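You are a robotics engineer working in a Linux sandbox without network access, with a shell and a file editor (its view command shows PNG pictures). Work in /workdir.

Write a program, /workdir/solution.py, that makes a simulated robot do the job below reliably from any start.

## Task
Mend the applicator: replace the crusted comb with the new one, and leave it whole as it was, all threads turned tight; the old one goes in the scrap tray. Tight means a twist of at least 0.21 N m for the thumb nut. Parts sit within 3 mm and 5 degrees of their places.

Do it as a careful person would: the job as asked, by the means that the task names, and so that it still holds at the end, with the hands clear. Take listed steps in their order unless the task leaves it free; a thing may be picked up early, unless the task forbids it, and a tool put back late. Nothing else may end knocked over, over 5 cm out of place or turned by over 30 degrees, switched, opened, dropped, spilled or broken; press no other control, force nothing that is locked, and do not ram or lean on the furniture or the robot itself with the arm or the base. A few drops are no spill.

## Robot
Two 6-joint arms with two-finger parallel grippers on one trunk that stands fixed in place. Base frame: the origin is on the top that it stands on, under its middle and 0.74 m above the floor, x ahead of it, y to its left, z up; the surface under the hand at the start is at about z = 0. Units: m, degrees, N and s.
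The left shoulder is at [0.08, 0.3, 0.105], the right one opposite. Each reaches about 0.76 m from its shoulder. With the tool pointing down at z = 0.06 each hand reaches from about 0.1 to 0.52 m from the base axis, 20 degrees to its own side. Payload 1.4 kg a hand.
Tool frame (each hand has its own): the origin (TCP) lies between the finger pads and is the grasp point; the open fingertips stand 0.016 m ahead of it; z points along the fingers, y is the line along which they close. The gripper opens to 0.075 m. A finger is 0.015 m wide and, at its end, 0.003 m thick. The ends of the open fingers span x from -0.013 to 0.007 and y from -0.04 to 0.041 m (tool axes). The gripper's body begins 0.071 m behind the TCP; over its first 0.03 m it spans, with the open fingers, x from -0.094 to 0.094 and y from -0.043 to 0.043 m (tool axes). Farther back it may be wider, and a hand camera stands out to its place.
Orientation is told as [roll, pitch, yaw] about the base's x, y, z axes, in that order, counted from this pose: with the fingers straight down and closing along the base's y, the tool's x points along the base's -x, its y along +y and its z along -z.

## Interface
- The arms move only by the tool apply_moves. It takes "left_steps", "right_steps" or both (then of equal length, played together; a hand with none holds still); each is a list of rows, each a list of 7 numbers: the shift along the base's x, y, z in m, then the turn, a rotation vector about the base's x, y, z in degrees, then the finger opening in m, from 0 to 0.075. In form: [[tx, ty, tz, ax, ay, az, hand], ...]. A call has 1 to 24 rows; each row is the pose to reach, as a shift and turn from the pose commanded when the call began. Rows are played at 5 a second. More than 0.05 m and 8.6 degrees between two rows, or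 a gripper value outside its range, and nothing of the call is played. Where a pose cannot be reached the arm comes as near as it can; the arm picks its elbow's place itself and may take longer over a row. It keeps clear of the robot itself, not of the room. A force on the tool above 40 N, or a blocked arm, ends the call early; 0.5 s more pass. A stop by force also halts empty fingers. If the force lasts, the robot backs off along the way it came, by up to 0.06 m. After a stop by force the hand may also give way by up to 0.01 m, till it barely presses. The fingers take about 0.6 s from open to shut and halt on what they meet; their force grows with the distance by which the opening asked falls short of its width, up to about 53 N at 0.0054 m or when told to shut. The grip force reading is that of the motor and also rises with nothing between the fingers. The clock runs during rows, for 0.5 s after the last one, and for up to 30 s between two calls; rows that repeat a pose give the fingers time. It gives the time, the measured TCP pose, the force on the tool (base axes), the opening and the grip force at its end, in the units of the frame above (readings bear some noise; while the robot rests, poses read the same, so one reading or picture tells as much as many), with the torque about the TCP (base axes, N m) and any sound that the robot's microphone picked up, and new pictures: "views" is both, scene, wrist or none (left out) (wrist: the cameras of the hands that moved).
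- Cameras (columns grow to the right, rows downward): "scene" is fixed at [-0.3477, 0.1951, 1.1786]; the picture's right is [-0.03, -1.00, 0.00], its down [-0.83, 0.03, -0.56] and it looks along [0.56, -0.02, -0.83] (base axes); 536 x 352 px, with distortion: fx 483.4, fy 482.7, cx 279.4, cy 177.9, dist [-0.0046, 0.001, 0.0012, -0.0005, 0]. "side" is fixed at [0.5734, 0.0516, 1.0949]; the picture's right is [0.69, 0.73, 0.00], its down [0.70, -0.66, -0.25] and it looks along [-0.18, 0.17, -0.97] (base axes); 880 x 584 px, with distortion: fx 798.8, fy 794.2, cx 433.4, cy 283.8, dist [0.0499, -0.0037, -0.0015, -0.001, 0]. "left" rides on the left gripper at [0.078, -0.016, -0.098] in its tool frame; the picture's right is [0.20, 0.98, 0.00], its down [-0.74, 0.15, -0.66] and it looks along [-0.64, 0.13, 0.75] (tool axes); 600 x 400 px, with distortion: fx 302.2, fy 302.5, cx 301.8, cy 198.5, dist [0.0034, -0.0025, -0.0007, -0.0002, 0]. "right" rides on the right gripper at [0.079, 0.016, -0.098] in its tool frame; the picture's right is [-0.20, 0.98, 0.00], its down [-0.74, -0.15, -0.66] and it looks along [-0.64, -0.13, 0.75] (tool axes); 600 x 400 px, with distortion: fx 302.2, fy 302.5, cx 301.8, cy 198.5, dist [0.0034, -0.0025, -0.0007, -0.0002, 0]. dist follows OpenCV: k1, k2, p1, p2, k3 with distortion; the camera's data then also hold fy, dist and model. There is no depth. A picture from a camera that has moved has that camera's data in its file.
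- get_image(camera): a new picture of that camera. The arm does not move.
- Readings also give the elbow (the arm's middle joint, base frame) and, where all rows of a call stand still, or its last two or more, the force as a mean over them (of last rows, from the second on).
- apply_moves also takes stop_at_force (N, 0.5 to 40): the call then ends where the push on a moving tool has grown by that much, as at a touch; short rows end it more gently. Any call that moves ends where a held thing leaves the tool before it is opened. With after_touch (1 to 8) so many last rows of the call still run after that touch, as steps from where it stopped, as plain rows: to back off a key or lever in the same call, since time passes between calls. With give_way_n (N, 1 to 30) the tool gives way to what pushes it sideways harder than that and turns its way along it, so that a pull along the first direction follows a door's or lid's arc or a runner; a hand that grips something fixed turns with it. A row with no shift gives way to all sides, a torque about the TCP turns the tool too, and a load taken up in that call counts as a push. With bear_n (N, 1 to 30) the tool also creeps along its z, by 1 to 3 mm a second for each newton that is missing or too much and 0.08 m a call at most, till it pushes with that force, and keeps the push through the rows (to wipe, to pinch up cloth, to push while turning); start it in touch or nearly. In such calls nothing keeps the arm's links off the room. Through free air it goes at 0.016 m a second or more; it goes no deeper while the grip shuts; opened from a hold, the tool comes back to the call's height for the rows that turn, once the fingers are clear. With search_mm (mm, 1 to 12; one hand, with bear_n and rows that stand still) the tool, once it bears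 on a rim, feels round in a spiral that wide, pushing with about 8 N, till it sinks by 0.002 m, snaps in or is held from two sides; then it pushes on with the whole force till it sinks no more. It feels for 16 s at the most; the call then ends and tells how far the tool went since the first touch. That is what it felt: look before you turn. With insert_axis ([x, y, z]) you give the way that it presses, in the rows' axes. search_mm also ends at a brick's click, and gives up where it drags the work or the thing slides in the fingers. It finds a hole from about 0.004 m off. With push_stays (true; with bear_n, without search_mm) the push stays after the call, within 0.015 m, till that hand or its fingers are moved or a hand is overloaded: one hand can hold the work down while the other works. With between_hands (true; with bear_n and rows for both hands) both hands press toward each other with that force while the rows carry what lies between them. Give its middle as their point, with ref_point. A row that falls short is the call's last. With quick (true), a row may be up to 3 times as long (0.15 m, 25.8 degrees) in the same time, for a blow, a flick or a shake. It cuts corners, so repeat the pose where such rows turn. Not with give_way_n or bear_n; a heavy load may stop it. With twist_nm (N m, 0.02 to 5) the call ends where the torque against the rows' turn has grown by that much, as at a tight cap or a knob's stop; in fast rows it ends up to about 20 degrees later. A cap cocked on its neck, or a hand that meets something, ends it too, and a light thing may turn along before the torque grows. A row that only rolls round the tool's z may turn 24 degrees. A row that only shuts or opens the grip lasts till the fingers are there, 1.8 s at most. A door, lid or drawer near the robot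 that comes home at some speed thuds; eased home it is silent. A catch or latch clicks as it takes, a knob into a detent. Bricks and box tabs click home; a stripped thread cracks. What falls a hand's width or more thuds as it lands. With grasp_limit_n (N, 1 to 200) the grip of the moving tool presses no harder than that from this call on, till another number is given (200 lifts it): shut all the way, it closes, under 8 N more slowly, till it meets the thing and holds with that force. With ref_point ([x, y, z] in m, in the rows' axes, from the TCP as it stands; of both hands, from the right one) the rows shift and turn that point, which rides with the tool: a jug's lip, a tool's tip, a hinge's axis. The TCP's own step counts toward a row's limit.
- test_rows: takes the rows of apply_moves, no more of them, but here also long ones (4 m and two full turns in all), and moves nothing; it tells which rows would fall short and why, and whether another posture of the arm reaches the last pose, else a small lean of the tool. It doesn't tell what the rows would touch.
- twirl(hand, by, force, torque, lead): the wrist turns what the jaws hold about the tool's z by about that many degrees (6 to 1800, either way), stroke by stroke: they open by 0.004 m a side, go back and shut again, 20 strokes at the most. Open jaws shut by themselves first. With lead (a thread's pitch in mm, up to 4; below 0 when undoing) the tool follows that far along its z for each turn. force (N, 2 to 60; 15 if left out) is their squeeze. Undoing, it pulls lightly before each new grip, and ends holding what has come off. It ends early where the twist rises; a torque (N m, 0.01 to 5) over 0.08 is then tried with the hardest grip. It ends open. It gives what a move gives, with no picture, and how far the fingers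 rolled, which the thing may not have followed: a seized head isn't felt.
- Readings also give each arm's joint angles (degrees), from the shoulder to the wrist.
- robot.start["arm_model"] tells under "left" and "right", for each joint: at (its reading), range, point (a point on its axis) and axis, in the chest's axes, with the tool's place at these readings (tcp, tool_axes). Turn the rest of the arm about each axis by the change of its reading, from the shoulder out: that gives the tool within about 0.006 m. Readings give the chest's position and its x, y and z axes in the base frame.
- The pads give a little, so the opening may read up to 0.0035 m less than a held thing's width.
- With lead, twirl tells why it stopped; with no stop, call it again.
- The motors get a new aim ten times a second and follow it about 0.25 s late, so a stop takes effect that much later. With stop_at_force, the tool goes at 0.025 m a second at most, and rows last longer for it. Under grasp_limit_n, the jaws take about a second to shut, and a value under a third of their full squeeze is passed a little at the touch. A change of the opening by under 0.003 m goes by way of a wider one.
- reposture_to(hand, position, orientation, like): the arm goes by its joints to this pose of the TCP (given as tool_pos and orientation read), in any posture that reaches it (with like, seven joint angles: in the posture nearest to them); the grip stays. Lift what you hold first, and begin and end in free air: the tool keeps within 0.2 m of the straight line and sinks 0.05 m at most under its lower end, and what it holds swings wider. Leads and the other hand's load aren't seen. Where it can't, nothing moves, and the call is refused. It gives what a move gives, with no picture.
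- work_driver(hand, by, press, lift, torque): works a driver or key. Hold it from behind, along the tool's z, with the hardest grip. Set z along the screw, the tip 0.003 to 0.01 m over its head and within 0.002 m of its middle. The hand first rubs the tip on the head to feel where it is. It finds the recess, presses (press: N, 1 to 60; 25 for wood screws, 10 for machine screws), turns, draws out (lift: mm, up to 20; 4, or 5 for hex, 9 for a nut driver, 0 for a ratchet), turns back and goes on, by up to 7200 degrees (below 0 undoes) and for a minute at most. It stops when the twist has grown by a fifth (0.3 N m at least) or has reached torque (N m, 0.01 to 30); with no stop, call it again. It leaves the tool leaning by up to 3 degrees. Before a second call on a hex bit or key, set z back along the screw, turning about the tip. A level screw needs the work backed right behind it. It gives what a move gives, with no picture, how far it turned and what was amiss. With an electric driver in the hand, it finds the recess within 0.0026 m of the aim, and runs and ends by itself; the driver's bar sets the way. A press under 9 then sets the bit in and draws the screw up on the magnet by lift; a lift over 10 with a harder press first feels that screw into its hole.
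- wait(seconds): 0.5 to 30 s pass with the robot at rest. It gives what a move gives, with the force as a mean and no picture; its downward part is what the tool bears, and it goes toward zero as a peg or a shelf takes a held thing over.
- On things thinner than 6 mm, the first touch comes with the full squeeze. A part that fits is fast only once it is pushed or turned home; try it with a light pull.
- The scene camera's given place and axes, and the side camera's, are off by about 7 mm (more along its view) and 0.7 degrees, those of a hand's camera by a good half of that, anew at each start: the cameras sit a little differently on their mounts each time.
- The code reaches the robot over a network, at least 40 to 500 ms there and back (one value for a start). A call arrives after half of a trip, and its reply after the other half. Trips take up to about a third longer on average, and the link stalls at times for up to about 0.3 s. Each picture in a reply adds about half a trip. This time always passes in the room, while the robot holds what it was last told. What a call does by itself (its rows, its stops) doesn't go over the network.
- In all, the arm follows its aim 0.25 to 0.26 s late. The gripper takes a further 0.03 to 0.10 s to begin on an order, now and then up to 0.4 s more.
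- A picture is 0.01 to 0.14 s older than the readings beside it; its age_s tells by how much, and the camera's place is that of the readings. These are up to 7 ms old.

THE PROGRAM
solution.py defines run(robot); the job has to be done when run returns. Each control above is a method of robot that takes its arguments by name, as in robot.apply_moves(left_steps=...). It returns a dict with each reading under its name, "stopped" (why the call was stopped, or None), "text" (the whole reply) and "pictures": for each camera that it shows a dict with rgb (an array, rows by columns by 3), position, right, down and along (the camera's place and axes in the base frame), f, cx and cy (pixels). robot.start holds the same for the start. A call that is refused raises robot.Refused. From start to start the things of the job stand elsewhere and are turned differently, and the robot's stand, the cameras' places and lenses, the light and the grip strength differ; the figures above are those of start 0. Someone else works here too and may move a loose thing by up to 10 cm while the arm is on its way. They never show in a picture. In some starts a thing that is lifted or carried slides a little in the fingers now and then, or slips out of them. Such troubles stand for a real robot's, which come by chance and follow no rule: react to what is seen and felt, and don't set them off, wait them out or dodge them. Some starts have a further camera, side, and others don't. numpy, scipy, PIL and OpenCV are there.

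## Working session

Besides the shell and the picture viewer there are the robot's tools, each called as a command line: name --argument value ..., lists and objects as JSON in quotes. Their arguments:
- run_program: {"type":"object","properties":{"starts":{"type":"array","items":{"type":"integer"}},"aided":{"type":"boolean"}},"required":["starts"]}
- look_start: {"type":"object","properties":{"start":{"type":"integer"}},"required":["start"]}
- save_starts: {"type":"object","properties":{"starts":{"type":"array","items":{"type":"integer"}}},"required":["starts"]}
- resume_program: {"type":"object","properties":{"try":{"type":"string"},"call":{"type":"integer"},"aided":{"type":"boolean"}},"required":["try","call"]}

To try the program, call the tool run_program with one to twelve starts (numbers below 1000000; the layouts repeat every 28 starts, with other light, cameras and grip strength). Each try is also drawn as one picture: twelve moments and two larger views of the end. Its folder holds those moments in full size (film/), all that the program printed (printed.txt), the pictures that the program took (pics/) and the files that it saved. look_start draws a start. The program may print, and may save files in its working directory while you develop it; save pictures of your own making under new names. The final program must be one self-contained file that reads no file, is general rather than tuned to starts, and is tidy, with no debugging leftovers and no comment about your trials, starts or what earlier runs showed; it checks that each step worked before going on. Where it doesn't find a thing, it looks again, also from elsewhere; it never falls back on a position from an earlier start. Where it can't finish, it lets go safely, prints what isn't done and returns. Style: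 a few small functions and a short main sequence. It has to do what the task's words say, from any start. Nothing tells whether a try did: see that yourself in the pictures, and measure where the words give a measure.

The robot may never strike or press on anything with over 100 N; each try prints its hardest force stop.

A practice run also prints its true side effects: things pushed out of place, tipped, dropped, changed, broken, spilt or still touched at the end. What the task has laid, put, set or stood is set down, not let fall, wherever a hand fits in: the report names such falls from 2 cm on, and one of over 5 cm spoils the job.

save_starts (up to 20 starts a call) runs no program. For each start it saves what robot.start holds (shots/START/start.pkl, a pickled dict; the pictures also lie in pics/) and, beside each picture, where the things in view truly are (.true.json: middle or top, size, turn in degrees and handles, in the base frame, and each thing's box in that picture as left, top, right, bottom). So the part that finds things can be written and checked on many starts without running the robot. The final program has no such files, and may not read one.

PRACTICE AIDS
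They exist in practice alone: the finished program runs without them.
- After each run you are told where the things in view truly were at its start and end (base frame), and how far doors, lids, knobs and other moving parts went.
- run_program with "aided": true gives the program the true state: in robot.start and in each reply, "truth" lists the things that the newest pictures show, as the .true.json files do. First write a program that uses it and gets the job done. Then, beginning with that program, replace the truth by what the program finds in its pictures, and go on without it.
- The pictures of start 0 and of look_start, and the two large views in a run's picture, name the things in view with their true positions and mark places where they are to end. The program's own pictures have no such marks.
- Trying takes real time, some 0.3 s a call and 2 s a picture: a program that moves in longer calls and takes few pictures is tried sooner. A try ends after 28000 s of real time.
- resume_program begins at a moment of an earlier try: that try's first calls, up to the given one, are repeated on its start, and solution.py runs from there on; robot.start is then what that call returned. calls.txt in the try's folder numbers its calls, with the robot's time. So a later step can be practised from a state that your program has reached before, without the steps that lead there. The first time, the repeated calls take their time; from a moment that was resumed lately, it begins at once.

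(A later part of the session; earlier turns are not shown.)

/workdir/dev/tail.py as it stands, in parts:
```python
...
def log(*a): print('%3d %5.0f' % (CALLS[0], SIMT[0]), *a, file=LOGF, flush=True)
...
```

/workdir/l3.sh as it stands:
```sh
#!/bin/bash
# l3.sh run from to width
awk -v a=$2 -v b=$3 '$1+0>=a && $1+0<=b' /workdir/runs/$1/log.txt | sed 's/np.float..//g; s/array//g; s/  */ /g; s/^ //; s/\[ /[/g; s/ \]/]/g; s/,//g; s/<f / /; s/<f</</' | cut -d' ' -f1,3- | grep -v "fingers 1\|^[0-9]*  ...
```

```bash
cd /workdir && grep -n "STEP 8" runs/043_start166/log.txt; awk '/=== STEP 8/,/screw_down/' runs/043_start166/log.txt | sed 's/  */ /g; s/\[ /[/g; s/ \]/]/g; s/ off .*//; s/ Mz.* w / w /; s/ j \[.*//' | grep -v "SHARE" | cut -c1-170 | tail -n +12 | head -100
```

```text
522:382   764 === STEP 8
393 781 l slide<settle<reach_for 1 at [381.3 246.6 22.2] err [-0.2 0.1 1.7 0.1 -0.2 0.2] F [-0.4, -0.9, -0.6] w 42.9 0.1
393 781 > take first nut
394 783 l grip<take<f 1 at [381.6 246.6 21.1] err [0.1 0.1 0.6 0.1 -0.1 0.] F [1.2, -0.7, 2.3] w 28.8 57.9
395 785 l slide<take<f 6 at [382.1 247.2 60.7] err [0.5 0.6 -5.5 0.1 0.5 -0.] F [0.0, 0.3, -2.3] w 28.8 58.1
396 785 fit first nut 1 n 63 merit 50 share 0.73 change [-1.4 0.4 0.8 -0. -0.5 -0.] local [-1.4 0.2 21.9 -0.8 -0.2 165.]
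396 785 > lower_on_studs
397 791 l travel<lower_on_studs<f 17 at [235.7 221.6 118.8] err [-0.2 3.1 -1.1 0.4 0.6 -0.2] F [0.4, 1.2, -1.1] w 28.8 57.6
398 791 fit first nut 1 n 63 merit 41 share 0.66 change [-0.1 0.1 -0.2 -0.2 -0.3 -0.] local [-1.5 0.3 21.7 -1.3 -0. 165.]
398 791 fit applicator 5 n 781 merit 371 share 0.74 change [-1.3 0.5 -0.9 0.3 -0.2 0.1] local [269.7 148.1 -0. -0.2 -0. -89.7]
399 795 l slide<settle<lower_on_studs 3 at [266.3 220.9 113.7] err [-2.1 2. -2.9 0.4 0.5 0.] F [-5.0, 0.4, -2.9] w 28.8 58.1
400 796 l slide<settle<lower_on_studs 1 at [267.9 219.4 115.2] err [-0.5 0.6 -1.3 0. 0.3 0.1] F [-0.8, 0.8, -1.2] w 28.8 58.1
401 796 fit first nut 1 n 63 merit 40 share 0.63 change [0.3 -0.2 -0.1 -0.1 0.7 -0.] local [-1.2 0.1 21.6 -0.3 0.2 165.]
401 796 fit applicator 5 n 745 merit 349 share 0.72 change [0.3 0.9 0.4 -0.1 0.1 -0.2] local [269.6 148.2 -0. -0.2 -0. -89.6]
402 799 l slide<lower_on_studs<f 1 at [270. 218.5 114.1] err [1.7 -0.6 0.8 0.1 0.2 -0.2] F [-0.3, 1.1, 1.7] w 28.8 58.3
403 802 l slide<lower_on_studs<f 9 at [268.3 218.6 102.] err [-0. -0.4 5.6 0. 0.2 -0.1] F [1.2, -2.7, 5.7] w 28.8 57.9
404 806 l lower_on_studs<f<put_on 17 at [268.2 218.9 101.8] err [-0.1 -0.2 5.5 0. -0.2 -1.] F [1.0, -0.5, 4.7] w 28.8 57.7
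405 806 fit first nut 1 n 63 merit 37 share 0.61 change [0.4 -0.2 -0.4 -0.2 0.6 -0.] local [-0.8 -0.2 21.2 0.5 0.6 165.]
405 806 fit applicator 5 n 738 merit 332 share 0.71 change [-0.9 0.6 0.2 -0. -0.1 -0.2] local [269.6 148.2 -0. -0.2 -0. -89.5]
406 809 l slide<lower_on_studs<f 1 at [267.5 218.8 102.1] err [-1.2 -0.4 7. 0.3 0.2 -1.1] F [0.7, -3.7, 7.0] w 28.8 57.7
407 809 fit first nut 1 n 63 merit 42 share 0.67 change [0.4 0. -0.5 -0. 0.3 -0.] local [-0.5 -0.1 20.6 0.9 0.7 165.]
407 809 fit applicator 5 n 738 merit 335 share 0.71 change [-0.3 0.1 -0. 0. -0.1 -0.1] local [269.6 148.2 -0. -0.2 -0. -89.5]
408 812 l slide<lower_on_studs<f 4 at [271.4 218.4 110.8] err [2.6 -0.6 -1.6 0. -0. 0.5] F [-0.9, 0.7, -2.2] w 28.8 58.1
409 815 l slide<lower_on_studs<f 9 at [270.3 218.9 106.5] err [1.5 -0. 11.1 -0. -0.1 0.6] F [3.3, -2.0, 10.6] w 28.8 58.5
410 820 l lower_on_studs<f<put_on 17 at [270. 219.5 106.5] err [1.2 0.6 11.2 -0.2 -0.9 0.2] F [-1.1, -0.9, 7.4] w 28.8 58.3
411 820 fit first nut 1 n 63 merit 43 share 0.67 change [-0.2 0.2 0.6 -0. 0.3 -0.] local [-0.7 0. 21.3 1.3 0.8 165.]
411 820 fit applicator 5 n 747 merit 335 share 0.70 change [0.2 0.1 0.3 -0. 0. 0.] local [269.6 148.2 -0. -0.2 -0. -89.5]
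412 823 l slide<lower_on_studs<f 4 at [269.6 219.6 112.6] err [1.2 0.5 -0.4 -0.1 -0.3 0.5] F [-1.4, 0.6, -1.9] w 28.8 58.2
413 826 l slide<lower_on_studs<f 9 at [268.8 218.8 106.9] err [0.3 -0.2 10.9 -0.2 -0.5 0.5] F [2.7, 0.6, 9.6] w 28.8 58.4
414 830 l lower_on_studs<f<put_on 17 at [269. 219.3 106.3] err [0.5 0.3 10.4 -0.3 -1. -0.] F [-1.3, 0.2, 7.2] w 28.8 58.0
415 830 fit first nut 1 n 63 merit 44 share 0.69 change [-0. 0. 0. -0. 0. 0.] local [-0.7 0. 21.3 1.4 0.8 165.]
415 830 fit applicator 5 n 748 merit 324 share 0.69 change [-0.3 -0.7 0.3 0. -0. 0.1] local [269.6 148.2 -0. -0.2 -0. -89.5]
416 834 l slide<lower_on_studs<f 4 at [269.9 217.9 112.1] err [1.5 0.6 -0.9 0. -0.1 0.5] F [-0.8, 0.8, -0.6] w 28.8 57.6
417 836 l slide<lower_on_studs<f 9 at [269.4 218.3 107.1] err [1. 1. 11.2 -0.2 -0.7 0.5] F [1.6, -0.6, 9.4] w 28.8 57.9
418 841 l lower_on_studs<f<put_on 17 at [269.2 218.5 107.1] err [0.8 1.2 11.2 0. -0.8 -0.1] F [-0.4, 0.7, 7.3] w 28.8 57.7
419 841 fit first nut 1 n 63 merit 44 share 0.69 change [-0. -0. 0. -0.1 0.1 0.] local [-0.7 0. 21.3 1.5 1. 165.]
419 841 fit applicator 5 n 755 merit 337 share 0.70 change [-0. 0. -0.4 0.1 -0. -0.1] local [269.6 148.1 -0. -0.2 -0. -89.5]
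420 844 l slide<lower_on_studs<f 4 at [271.4 219.2 112.3] err [1.5 -0.9 -0.8 0.3 -0.4 0.3] F [-1.5, 0.8, -1.8] w 28.8 58.1
421 847 l slide<lower_on_studs<f 9 at [270.5 219.5 106.9] err [0.6 -0.6 10.8 0.3 -0.4 0.4] F [2.0, -1.5, 10.8] w 28.8 58.0
422 852 l lower_on_studs<f<put_on 17 at [269.5 219.2 106.9] err [-0.4 -0.9 11. -0.2 -1.2 -0.1] F [1.6, -0.3, 8.1] w 28.8 58.1
423 852 fit first nut 1 n 63 merit 44 share 0.69 change [0.1 0.1 -0.1 -0. 0.1 -0.] local [-0.6 0.1 21.3 1.7 1. 165.]
423 852 fit applicator 5 n 745 merit 319 share 0.69 change [0.3 -0.6 -0.1 0. -0. 0.2] local [269.6 148.1 -0. -0.2 -0. -89.5]
424 855 l slide<lower_on_studs<f 4 at [267.3 220.3 112.6] err [0.4 0.4 -0.4 0.1 -0.3 0.6] F [-2.3, 0.8, -3.1] w 28.8 57.4
425 858 l slide<lower_on_studs<f 9 at [267.4 219.2 102.5] err [0.5 -0.7 6.6 -0.1 -0.3 0.5] F [2.0, -1.6, 5.0] w 28.8 58.1
426 862 l lower_on_studs<f<put_on 17 at [267.6 219.6 102.4] err [0.7 -0.3 6.5 -0.1 -0.5 0.] F [-0.9, -0.4, 4.3] w 28.8 58.0
427 862 fit first nut 1 n 63 merit 43 share 0.68 change [0.2 -0.2 -0.1 -0. 1. -0.] local [-0.5 -0.2 21.1 3.1 1.2 165.]
427 862 fit applicator 5 n 744 merit 335 share 0.71 change [-0.1 1. -0.1 -0.1 0. -0.1] local [269.6 148.2 -0. -0.2 -0. -89.5]
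428 865 l slide<lower_on_studs<f 1 at [267.1 219. 102.3] err [0.2 -1.3 7.5 0.1 -0.5 0.] F [2.0, 0.5, 7.6] w 28.8 57.9
429 865 fit first nut 1 n 63 merit 45 share 0.74 change [0.3 0. -0. 0.2 1. -0.] local [-0.2 -0.1 21.1 4.6 1.1 165.]
429 865 fit applicator 5 n 734 merit 339 share 0.72 change [-0.1 0.2 -0. -0. -0. -0.] local [269.6 148.2 -0. -0.2 -0. -89.5]
430 869 l slide<lower_on_studs<f 4 at [269.6 218.3 112.2] err [-0.1 -0.3 -0.7 0.2 0. 0.4] F [1.3, -2.8, -3.3] w 28.8 58.5
431 872 l slide<lower_on_studs<f 9 at [269.1 218.2 106.8] err [-0.7 -0.3 10.9 0.1 -0. 0.4] F [3.5, -1.6, 10.6] w 28.8 58.0
432 876 l lower_on_studs<f<put_on 17 at [267. 218.9 102.1] err [-2.8 0.4 6.3 -0.1 -0.2 -0.1] F [-0.8, -0.5, 4.3] w 28.8 57.9
433 876 fit first nut 1 n 63 merit 46 share 0.75 change [0.3 -0. -0.1 0.2 0.9 -0.] local [0. -0.2 21. 5.9 1.1 164.9]
433 876 fit applicator 5 n 740 merit 340 share 0.72 change [-0.1 0.1 0. -0. 0. -0.] local [269.6 148.2 -0. -0.2 -0. -89.5]
434 879 l slide<lower_on_studs<f 1 at [266.9 218.9 102.2] err [-2.8 0.5 7.3 -0. 0.3 -0.1] F [-0.4, -0.6, 3.7] w 28.8 58.4
435 879 fit first nut 1 n 63 merit 46 share 0.73 change [0.2 -0. -0.1 0.1 0.7 -0.] local [0.3 -0.2 20.9 6.9 1.1 164.9]
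435 879 fit applicator 5 n 745 merit 336 share 0.71 change [0.3 -0.2 0. 0. 0.1 0.1] local [269.6 148.2 -0. -0.2 -0. -89.5]
436 882 l slide<lower_on_studs<f 4 at [266.1 219.7 103.4] err [-2. -1.5 -9.5 0.2 0.8 0.] F [-3.7, -0.8, -12.5] w 28.8 57.7
437 885 l slide<lower_on_studs<f 9 at [267. 219.3 102.4] err [-1.2 -1.8 6.6 0.1 0.6 0.1] F [1.2, -3.0, 6.3] w 28.8 57.3
438 890 l lower_on_studs<f<put_on 17 at [266.9 219.4 102.3] err [-1.3 -1.6 6.6 -0.5 0.1 -0.4] F [0.3, -2.8, 5.1] w 28.8 58.0
439 890 fit first nut 1 n 63 merit 44 share 0.70 change [0.1 0. 0.1 0. 0.8 -0.] local [0.4 -0.1 21. 8. 1.2 164.8]
439 890 fit applicator 5 n 753 merit 339 share 0.71 change [-0.1 0.4 -0.3 -0. 0. -0.] local [269.6 148.2 -0. -0.2 -0. -89.5]
440 893 l slide<lower_on_studs<f 1 at [266.6 219.1 102.] err [-1.4 -2.1 7.3 -0.6 0.1 0.2] F [2.1, -4.5, 6.2] w 28.9 57.7
441 893 fit first nut 1 n 65 merit 43 share 0.69 change [0. 0.1 0.2 0. 0.6 -0.] local [0.4 -0.1 21.2 8.9 1.3 164.8]
441 893 fit applicator 5 n 783 merit 357 share 0.72 change [-0.3 -0.2 -0.2 0.1 -0. -0.] local [269.6 148.2 -0. -0.2 -0. -89.6]
442 896 l grip<release<put_on 1 at [266.9 219.2 101.5] err [-1. -2.1 7. -0.5 -0.1 0.2] F [0.4, -1.5, 1.9] w 38.6 0.0
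443 898 l release<put_on<f 5 at [267.4 220. 150.6] err [2.3 -0.5 -0.8 -0.1 -0.1 0.4] F [-0.7, 1.0, -0.9] w 38.6 0.1
443 898 > put_on first nut
443 898 > screw_down first nut
```

```bash
cd /workdir && python - <<'E'
import re,glob,numpy as np
res={5:[],6:[],7:[],8:[]}
for f in sorted(glob.glob('runs/04[0-3]_start*/log.txt')+glob.glob('runs/039_start*/log.txt')):
    if '041' in f: continue
    step=0
    for l in open(f):
        if '=== STEP' in l: step=int(l.split()[-1])
        if 'grip<release<put_on' in l:
            e=[float(x) for x in re.search(r'err \[(.*?)\]',l)[1].split()]
            res[step].append(e[2]-5)
for k,v in res.items(): print(k,len(v),np.round(np.mean(v),2),np.round(np.std(v),2),np.round(sorted(v),1))
E
awk '/=== STEP 8/,/screw_down/' runs/043_start174/log.txt | sed 's/  */ /g; s/\[ /[/g; s/ \]/]/g; s/ off .*//; s/ Mz.* w / w /; s/ j \[.*//' | grep  "l lower_on\|release\|fit first" | cut -c1-170 | tail -n 22; ./l3.sh 043_start168 60 80 150;  ./l3.sh 043_start168 524 534 170
```

```text
5 40 -1.99 1.2 [-3.8 -3.7 -3.4 -3.3 -3.3 -3.1 -3.1 -3.  -3.  -2.9 -2.9 -2.9 -2.9 -2.8
 -2.7 -2.7 -2.3 -2.3 -2.2 -2.2 -2.2 -2.1 -2.  -2.  -1.9 -1.8 -1.8 -1.5
 -1.5 -1.3 -1.2 -1.1 -1.  -0.6 -0.6 -0.3 -0.3 -0.1  1.1  1.2]
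6 40 -0.08 0.9 [-2.8 -2.1 -1.4 -1.4 -1.3 -1.2 -1.  -1.  -0.9 -0.8 -0.6 -0.4 -0.3 -0.2
 -0.1  0.   0.   0.   0.1  0.1  0.1  0.2  0.3  0.3  0.4  0.4  0.5  0.5
  0.6  0.6  0.6  0.6  0.6  0.6  0.7  0.9  1.   1.   1.1  1.3]
7 40 -0.05 1.53 [-3.4 -3.2 -3.1 -3.1 -2.7 -2.4 -1.7 -1.6 -1.2 -0.9 -0.8 -0.7 -0.7 -0.2
 -0.1  0.1  0.1  0.2  0.3  0.4  0.4  0.5  0.6  0.7  0.8  0.8  0.9  0.9
  0.9  1.   1.1  1.2  1.2  1.2  1.4  1.4  1.4  2.   2.   2.2]
8 40 -0.28 1.9 [-4.4 -3.8 -3.5 -3.5 -3.2 -2.8 -2.4 -2.3 -2.  -1.9 -1.8 -1.5 -1.3 -1.
 -0.9 -0.8 -0.7 -0.6 -0.1  0.4  0.6  0.6  0.7  0.7  0.8  1.   1.1  1.1
  1.2  1.3  1.3  1.5  1.5  1.6  1.7  1.7  1.8  2.   2.3  2.4]
385 582 fit first nut 1 n 103 merit 77 share 0.76 change [-0.3 0.1 0. 0. 0. 0.] local [432.6 305.9 -0. -0. 0. -121.1]
388 584 fit first nut 1 n 103 merit 74 share 0.74 change [-0. 0.8 0.1 0. 0. 0.] local [433.2 306.4 -0. -0. 0. -121.1]
390 586 fit first nut 1 n 103 merit 62 share 0.65 change [0.7 0.2 0.3 -0. -0. 0.] local [432.9 307. -0. -0. 0. -121.1]
394 590 fit first nut 1 n 66 merit 47 share 0.65 change [-0.2 0.1 0.2 0.1 -0.2 -0.] local [0.1 0.1 22.7 -0. -0.2 74.8]
396 594 fit first nut 1 n 66 merit 38 share 0.59 change [-0.1 0.1 0.1 -0.7 0.2 -0.] local [-0. 0.2 22.9 -0.5 0.4 74.8]
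399 597 fit first nut 1 n 66 merit 41 share 0.60 change [0.1 0. 0. -0.4 0.1 -0.] local [0. 0.2 22.9 -0.7 0.8 74.8]
402 606 l lower_on_studs<f<put_on 17 at [320.2 275.1 106.7] err [0.6 2.1 9.3 0.1 -0.8 -0.5] F [-0.8, -0.8, 5.4] w 28.9 50.4
403 606 fit first nut 1 n 66 merit 39 share 0.60 change [0.1 0.1 -0.1 -0.4 0.2 -0.] local [0.1 0.3 22.8 -1. 1.2 74.8]
406 614 l lower_on_studs<f<put_on 17 at [320.4 274.7 107.3] err [0.8 1.6 10. 0. -1.1 -0.4] F [1.1, -0.1, 7.8] w 28.9 50.2
407 614 fit first nut 1 n 66 merit 43 share 0.63 change [0.1 0.1 -0.1 -0.6 0. 0.] local [0.2 0.4 22.7 -1.4 1.6 74.8]
410 623 l lower_on_studs<f<put_on 17 at [320.2 273.6 107.1] err [0.5 0.4 9.9 0.1 -1. -0.4] F [-0.9, 1.4, 6.3] w 28.9 49.7
411 623 fit first nut 1 n 65 merit 41 share 0.62 change [0.1 0.1 -0.1 -0.5 -0. 0.] local [0.3 0.4 22.5 -1.8 1.9 74.8]
414 632 l lower_on_studs<f<put_on 17 at [318.8 273.5 103.3] err [-1.1 1.9 6.2 0.7 -0.3 0.] F [1.7, -0.9, 4.4] w 29.1 50.0
415 632 fit first nut 1 n 65 merit 40 share 0.60 change [0.1 0.2 0.1 -0.7 0.1 -0.] local [0.5 0.6 22.6 -2.4 2.5 74.8]
417 633 fit first nut 1 n 65 merit 41 share 0.61 change [0.1 0.1 -0.1 -0.2 0.2 -0.] local [0.5 0.7 22.5 -2.5 2.9 74.8]
418 636 l grip<release<put_on 1 at [318.5 272.9 103.4] err [-1.2 1.3 7.4 1.5 -0.4 0.1] F [0.4, 0.4, 0.5] w 38.1 0.0
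419 637 l release<put_on<f 5 at [318.6 271.9 151.1] err [0.2 -1.7 -2.4 -0.3 0.2 0.6] F [-1.0, 0.6, -1.9] w 38.1 0.1
60 l travel<set_down 10 at [353.6 281.3 70.8] err [-0.5 0.1 2. 0.3 0.6 -0.] F [2.4 -0.1 -0.4] Mz 0.06 w 28.9 52.4 j [62.3 89.4 85.9] 
62 fit first nut 1 n 66 merit 42 share 0.61 change [0.3 -0.3 -0.6 0.5 -0.7 0.] local [-2.9 0.4 23.1 2.6 0. -125.4] off [-0. 0. 0.2 1.7 0.1 0.8] 0.2s
63 l slide<set_down 7 at [350.3 281.7 38.6] err [-3.8 -0.1 18.4 0.1 0.8 -0.2] F [-3.2 1.6 12.6] Mz -0.01 w 10.9 53.0 j [55.4 88.6 85.1] 
64 l grip<release<set_down 1 at [353.5 281.9 27.9] err [-0.5 0.2 7.7 0.1 0.1 -0.4] F [-1.8 0.7 1.5] Mz -0.03 w 43.2 0.0 j [52.3 88.4 84.8] 
65 l release<set_down 5 at [353.7 282.6 78.] err [-0.2 -0. 0.1 -0. 0.6 0.2] F [-1.0 -1.0 -1.7] Mz -0.01 w 43.2 0.1 j [64.4 88.5 84.9] 
66 fit first nut 1 n 102 merit 24 share 0.33 change [28.8 8.5 1.4 -0.3 0.6 -0.] local [345. 266.9 -0. 0. 0. -141.6] off [0.1 0.2 0. 1.5 0.3 0.8] 0.3s
66 !! FAILED set_down the first nut is not where it was
71 SPOT ('first nut' 1 (0.87) ([352.7 277.4 16.2 -18.  -139.1 81.3]))
75 SPOT ('first nut' 2 (0.84) ([355.1 257.5 9.9 -42.3 -44.  84.3]))
79 SPOT ('first nut' 2 (0.98) ([334.1 251.  8.1 -33.3 28.  -74.9]))
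79 FIND_AGAIN ('first nut' ([342.8 253.9 14.3]) 'tilt' (90.0) 2 [])
524 l stroke<screw_down 3 at [457.2 212. 95.6] err [-0.4 0.7 -0.1 0.1 0.6 -0.4] F [3.0 -0.7 0.9] Mz -0.05 w 28.9 31.1 j [72.1 89.6 107.9] 
525 l resists<<genexpr><stroke 2 at [458.5 212.2 95.3] err [0.9 0.9 -0.2 0.1 -0.1 0.7] F [-4.7 -0.3 -0.9] Mz 0.07 w 28.8 30.8 j [75.1 89.7 63.5] 
526 l resists<<genexpr><stroke 2 at [459.5 210.5 95.3] err [1.9 -0.8 -0. -0.2 -0.5 0.2] F [-10.0 1.0 0.6] Mz 0.08 w 28.8 30.9 j [78.3 89.6 20.7] 
527 l resists<<genexpr><stroke 2 at [458.7 208.6 96.1] err [1.1 -2.8 0.8 -1.2 -0.2 2.8] F [-1.5 0.2 -0.8] Mz 0.43 w 28.7 30.3 j [78.3 89. -18.3] 
528 l wind_back<twist<g 9 at [459.5 209.4 95.7] err [-1. -4.4 -1.8 5.4 -3.3 -134.7] F [1.9 0.5 -0.2] Mz -0.01 w 38.7 0.1 j [78.2 88.7 -18.3] {'left hand out of reach appr
528 !! FAILED screw_down the arm fell short
534 SPOT ('first nut' 1 (0.84) ([463.6 197.6 70.3 -10.3 -14.2 9.6]))
```

```bash
cd /workdir && python - <<'E'
import re,glob,numpy as np
for f in sorted(glob.glob('runs/04[23]_start*/log.txt')):
    step=0;out=[];z=None
    for l in open(f):
        if '=== STEP' in l: step=int(l.split()[-1]); out.append('|') if step>=7 else 0
        if step<7: continue
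        if 'grip<take' in l: out.append('g%.1f'%float(re.search(r' at \[(.*?)\]',l)[1].split()[2]))
        if ' l lower_on_studs<f' in l: z=float(re.search(r' at \[(.*?)\]',l)[1].split()[2]); F=float(re.search(r'F \[(.*?)\]',l)[1].split(',')[2])
        if z and ' nut 1 n' in l:
            loc=float(re.search(r'local \[(.*?)\]',l)[1].split()[2]); out.append('%.1f-%.1f=%.1f(%.0fN)'%(z,loc,z-loc,F)); z=None
    print(f[5:17],*out)
E
```

```text
042_start155 | g20.3 98.8-19.0=79.8(2N) | g20.8 100.7-21.0=79.7(2N)
042_start156 | g20.1 100.1-20.4=79.7(3N) | g20.0 98.9-19.6=79.3(4N)
042_start157 | g19.9 105.2-20.4=84.8(4N) 105.6-20.3=85.3(5N) 101.1-20.1=81.0(5N) | g21.3 101.6-21.7=79.9(5N)
042_start158 | g20.4 100.7-20.9=79.8(2N) | g19.6 100.3-20.6=79.7(4N)
042_start159 | g19.4 100.0-20.2=79.8(3N) | g20.8 105.8-21.3=84.5(3N) 101.2-21.1=80.1(3N)
042_start160 | g20.9 100.8-21.1=79.7(5N) | g21.5 100.7-21.2=79.5(5N)
042_start161 | g21.4 101.0-22.9=78.1(-1N) | g19.2 99.7-19.0=80.7(4N)
042_start162 | g21.0 100.1-20.8=79.3(1N) | g20.5 98.9-19.8=79.1(4N)
042_start163 | g20.4 101.0-20.6=80.4(0N) | g20.2 100.9-21.2=79.7(-1N)
042_start164 | g20.5 100.8-20.6=80.2(4N) | g19.9 99.1-19.9=79.2(1N)
043_start165 | g20.6 99.7-21.0=78.7(2N) | g21.1 101.4-22.2=79.2(4N)
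043_start166 | g18.9 98.4-19.7=78.7(0N) | g21.1 101.8-21.2=80.6(5N) 106.5-21.3=85.2(7N) 106.3-21.3=85.0(7N) 107.1-21.3=85.8(7N) 106.9-21.3=85.6(8N) 102.4-21.1=81.3(4N) 102.1-21.0=81.1(4N) 102.3-21.0=81.3(5N)
043_start167 | g19.9 99.5-20.5=79.0(3N) | g21.4 101.5-22.1=79.4(3N)
043_start168 | g20.5 100.6-20.7=79.9(2N) | g19.9 101.8-21.9=79.9(-1N)
043_start169 | g21.4 101.9-21.5=80.4(5N) | g19.2 99.4-19.7=79.7(1N)
043_start170 | g21.3 100.8-21.3=79.5(0N) | g21.5 101.6-22.2=79.4(4N)
043_start171 | g21.5 101.5-21.0=80.5(3N) | g19.9 100.6-20.3=80.3(4N)
043_start172 | g18.5 98.3-18.2=80.1(3N) | g19.2 104.2-20.2=84.0(2N) 100.1-20.0=80.1(3N)
043_start173 | g20.6 100.1-20.3=79.8(3N) | g21.7 101.1-22.2=78.9(1N)
043_start174 | g19.6 99.1-19.6=79.5(3N) | g22.5 106.7-22.8=83.9(5N) 107.3-22.7=84.6(8N) 107.1-22.5=84.6(6N) 103.3-22.6=80.7(4N)
```

```bash
cd /workdir && awk 'length>120 {print FILENAME":"FNR": "$0}' src/*.py; cat dev/sub.py; cat dev/tail.py | head -20; cat dev/fakes.sh
```

```text
src/a_core.py:144:             enter, leave = np.sort([(z - points[..., 2]) / ray[..., 2] for z in (foot - margin, top + margin)], 0).clip(0, 1)
src/a_core.py:165:     edges=[ring(x, y, 11.7, 4.8) for x in (-123, 123) for y in (-17.5, 31.6)] + [ring(x, 0, STUD_TOP, 3) for x in STUDS],
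src/a_core.py:243:         return (pixels[..., 1] + .5).clip(0, rows - 1).astype(int), (pixels[..., 0] + .5).clip(0, columns - 1).astype(int)
src/a_core.py:260:         return sum(weight * self.colour_at(thing.colour if colour == 'own' else colour, moved(poses, points), .35).mean(-1)
src/a_core.py:267:         return (norm(gx * nx + gy * ny, axis=-1) - norm(gx * ny - gy * nx, axis=-1)).clip(0) * self.open[self.index(pixels)]
src/a_core.py:409:                 step = np.linalg.solve(information, slopes.T @ (weights * offsets) + self.prior @ (self.belief.mean - state))
src/b_arm.py:35:         self.reply, self.width, self.torque = reply, 1000 * reply[self.side + '_opening'], reply[self.side + '_moment'][2]
src/b_arm.py:69:         q[..., 5] = (q[..., 5] + (yaw_of(goals) - yaw_of(self.tool) - swing) * np.sign(self.axes[5, 2]) + 180) % 360 - 180
src/b_arm.py:75:                 step = np.linalg.solve(slopes @ slopes.swapaxes(-1, -2) + .01 * np.eye(6), slopes @ miss[..., None])[..., 0]
src/b_arm.py:138:         fine = np.stack([np.interp(np.linspace(0, len(path) - 1, 2000), range(len(path)), q) for q in np.transpose(path)], 1)
src/c_job.py:12: TUMBLES = {COMB: np.concatenate(rolled([0, -30, 30])[:, None] @ HALF_TURNS), BAR: rolled([0, 45, 90, -45]), NUT: ATTITUDES}
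src/c_job.py:25:         self.tools, self.costs = np.concatenate([spot @ tools for spot in spots]), np.tile(abs(shift - 5) / 2 + 7 * short, len(spots))
src/c_job.py:32:                 Grip(flat([0, -TOOTH, TOOTH], -43.5, -1) @ rolled(90) @ flat(yaw=90), 10, 7, [0], range(-80, 81, 10), [5], dip=7)),
src/c_job.py:51:         self.nuts = [thing(name, NUT, 'brass', flat(x, 0, THREAD_END)) for name, x in zip(('first nut', 'second nut'), STUDS)]
src/c_job.py:58:         self.things = [self.body, self.fitting, self.old, self.new, self.bar, *self.nuts, self.tray, self.leaflet, self.stand]
src/c_job.py:83:         shoulder = norm(centres[..., :2] - arm.pivots[0, :2], axis=-1) - np.select([radii < 2, radii < LIMB], [90, 50], -np.inf)
src/c_job.py:93:             room = (self.clearance(arm, centres, radii + 12 * (radii == LIMB), *but) * np.where(radii < 8, 8, 1)).min(-1)
src/c_job.py:168:                      - (25 - self.clearance(arm, *arm.spheres(q, WIDE)).min(-1)).clip(0) / 15 - .6 * (arm is not self.busy))
src/c_job.py:193:         """Plays down the thing's colour wherever the picture shows the robot, the leaflet, or something else like it."""
src/c_job.py:250:             yield [self.worker.view(), *(View(self.robot.get_image(camera=name)['pictures'][name]) for name in self.fixed)]
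src/d_steps.py:37:         costs += norm((places - thing.pose())[:, :3, 3], axis=1) / 10 + (abs(inv(self.body.pose()) @ places)[:, 1, 3] - 220).clip(0)
src/d_steps.py:44:             costs[best] += (later + self.effort(self.worker, places[best, None] @ grasps, gape, thing)).min(1).clip(0, 300)
src/d_steps.py:46:         return thing.shape.grounded(places[best, None] @ tilts).reshape(-1, 4, 4), (costs[best, None] + 3 * tilt_of(tilts)).ravel()
src/d_steps.py:54:         grasps, twins, gape, choices = thing.grip.tools, TWINS[NUT if thing.shape is NUT else COMB], self.gape(thing), []
src/d_steps.py:58:             taking = fuss + self.effort(arm, goals, gape, *self.group(thing)) + 60 * self.blind(goals @ arm.camera.local(), thing)
src/d_steps.py:62:                     choices += zip(taking[:, j] + putting.min(), repeat(arm), twins @ grasps[j], places[putting.argmin()] @ inv(twins))
src/d_steps.py:75:         return self.plan(thing, self.body.pose() @ thing.seat @ TWINS[NUT if thing.shape is NUT else COMB], mounting=True)
src/d_steps.py:183:             effort = self.effort(arm, self.body.pose() @ flat(nut.seat[0, 3], 0, 100, yaws) @ DOWN, 40, *self.assembly()).sum(1)
src/d_steps.py:185:                 self.reach_for(arm, nut, flat(0, 0, self.nut_grasp(nut) - nut.rest[2, 3], yaws[effort.argmin(), 0]) @ DOWN)
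src/d_steps.py:246:         """Turns the nut by small steps with the hardest grip. Gives the twist that it took, beyond the wrist's friction."""
src/d_steps.py:340:     # ------------------------------------------------------------ steps: each gets one move further, or tells that it is done
def sub(path, *pairs):
    s=open(path).read()
    for a,b in pairs:
        assert s.count(a)==1,(path,a,s.count(a))
        s=s.replace(a,b)
    open(path,'w').write(s)


# ================================================================ development hooks
import pickle, time, os
np.set_printoptions(suppress=True, linewidth=200, precision=1)
LOGF = open('log.txt', 'w'); CALLS = [0]; PICS = [0]; LASTTRUTH = [None]; BENCH = [None]; T0 = time.time(); SIMT = [0]
def log(*a): print('%3d %5.0f' % (CALLS[0], SIMT[0]), *a, file=LOGF, flush=True)
class Spy:
    def __init__(s, robot): s.r = robot; s.start = robot.start; s.Refused = robot.Refused
    def __getstate__(s): return {}
    def apply_moves(s, **k): CALLS[0] += 1; r = s.r.apply_moves(**k); SIMT[0] = r['t']; return r
    def test_rows(s, **k):
        CALLS[0] += 1; r = s.r.test_rows(**k)
        if 'short' in r['text']: log('   TEST', r['text'][27:150])
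        return r
    def wait(s, **k): CALLS[0] += 1; return s.r.wait(**k)
    def get_image(s, **k):
        CALLS[0] += 1; r = s.r.get_image(**k); LASTTRUTH[0] = r.get('truth'); return r
def wrap(cls, name):
    def deco(f):
for s in "$@"; do python dev/fake.py $s 2>&1 | tail -1 | cut -c1-100 | tr '\n' ' '; echo "start $s: set_downs $(grep -c '> set_down' tmp/fake$s/log.txt) right $(grep -c '[0-9] r ' tmp/fake$s/log.txt) $(grep FAILED tmp/fake$s/log.txt | head -2 | tr '\n' ';')"; done
```

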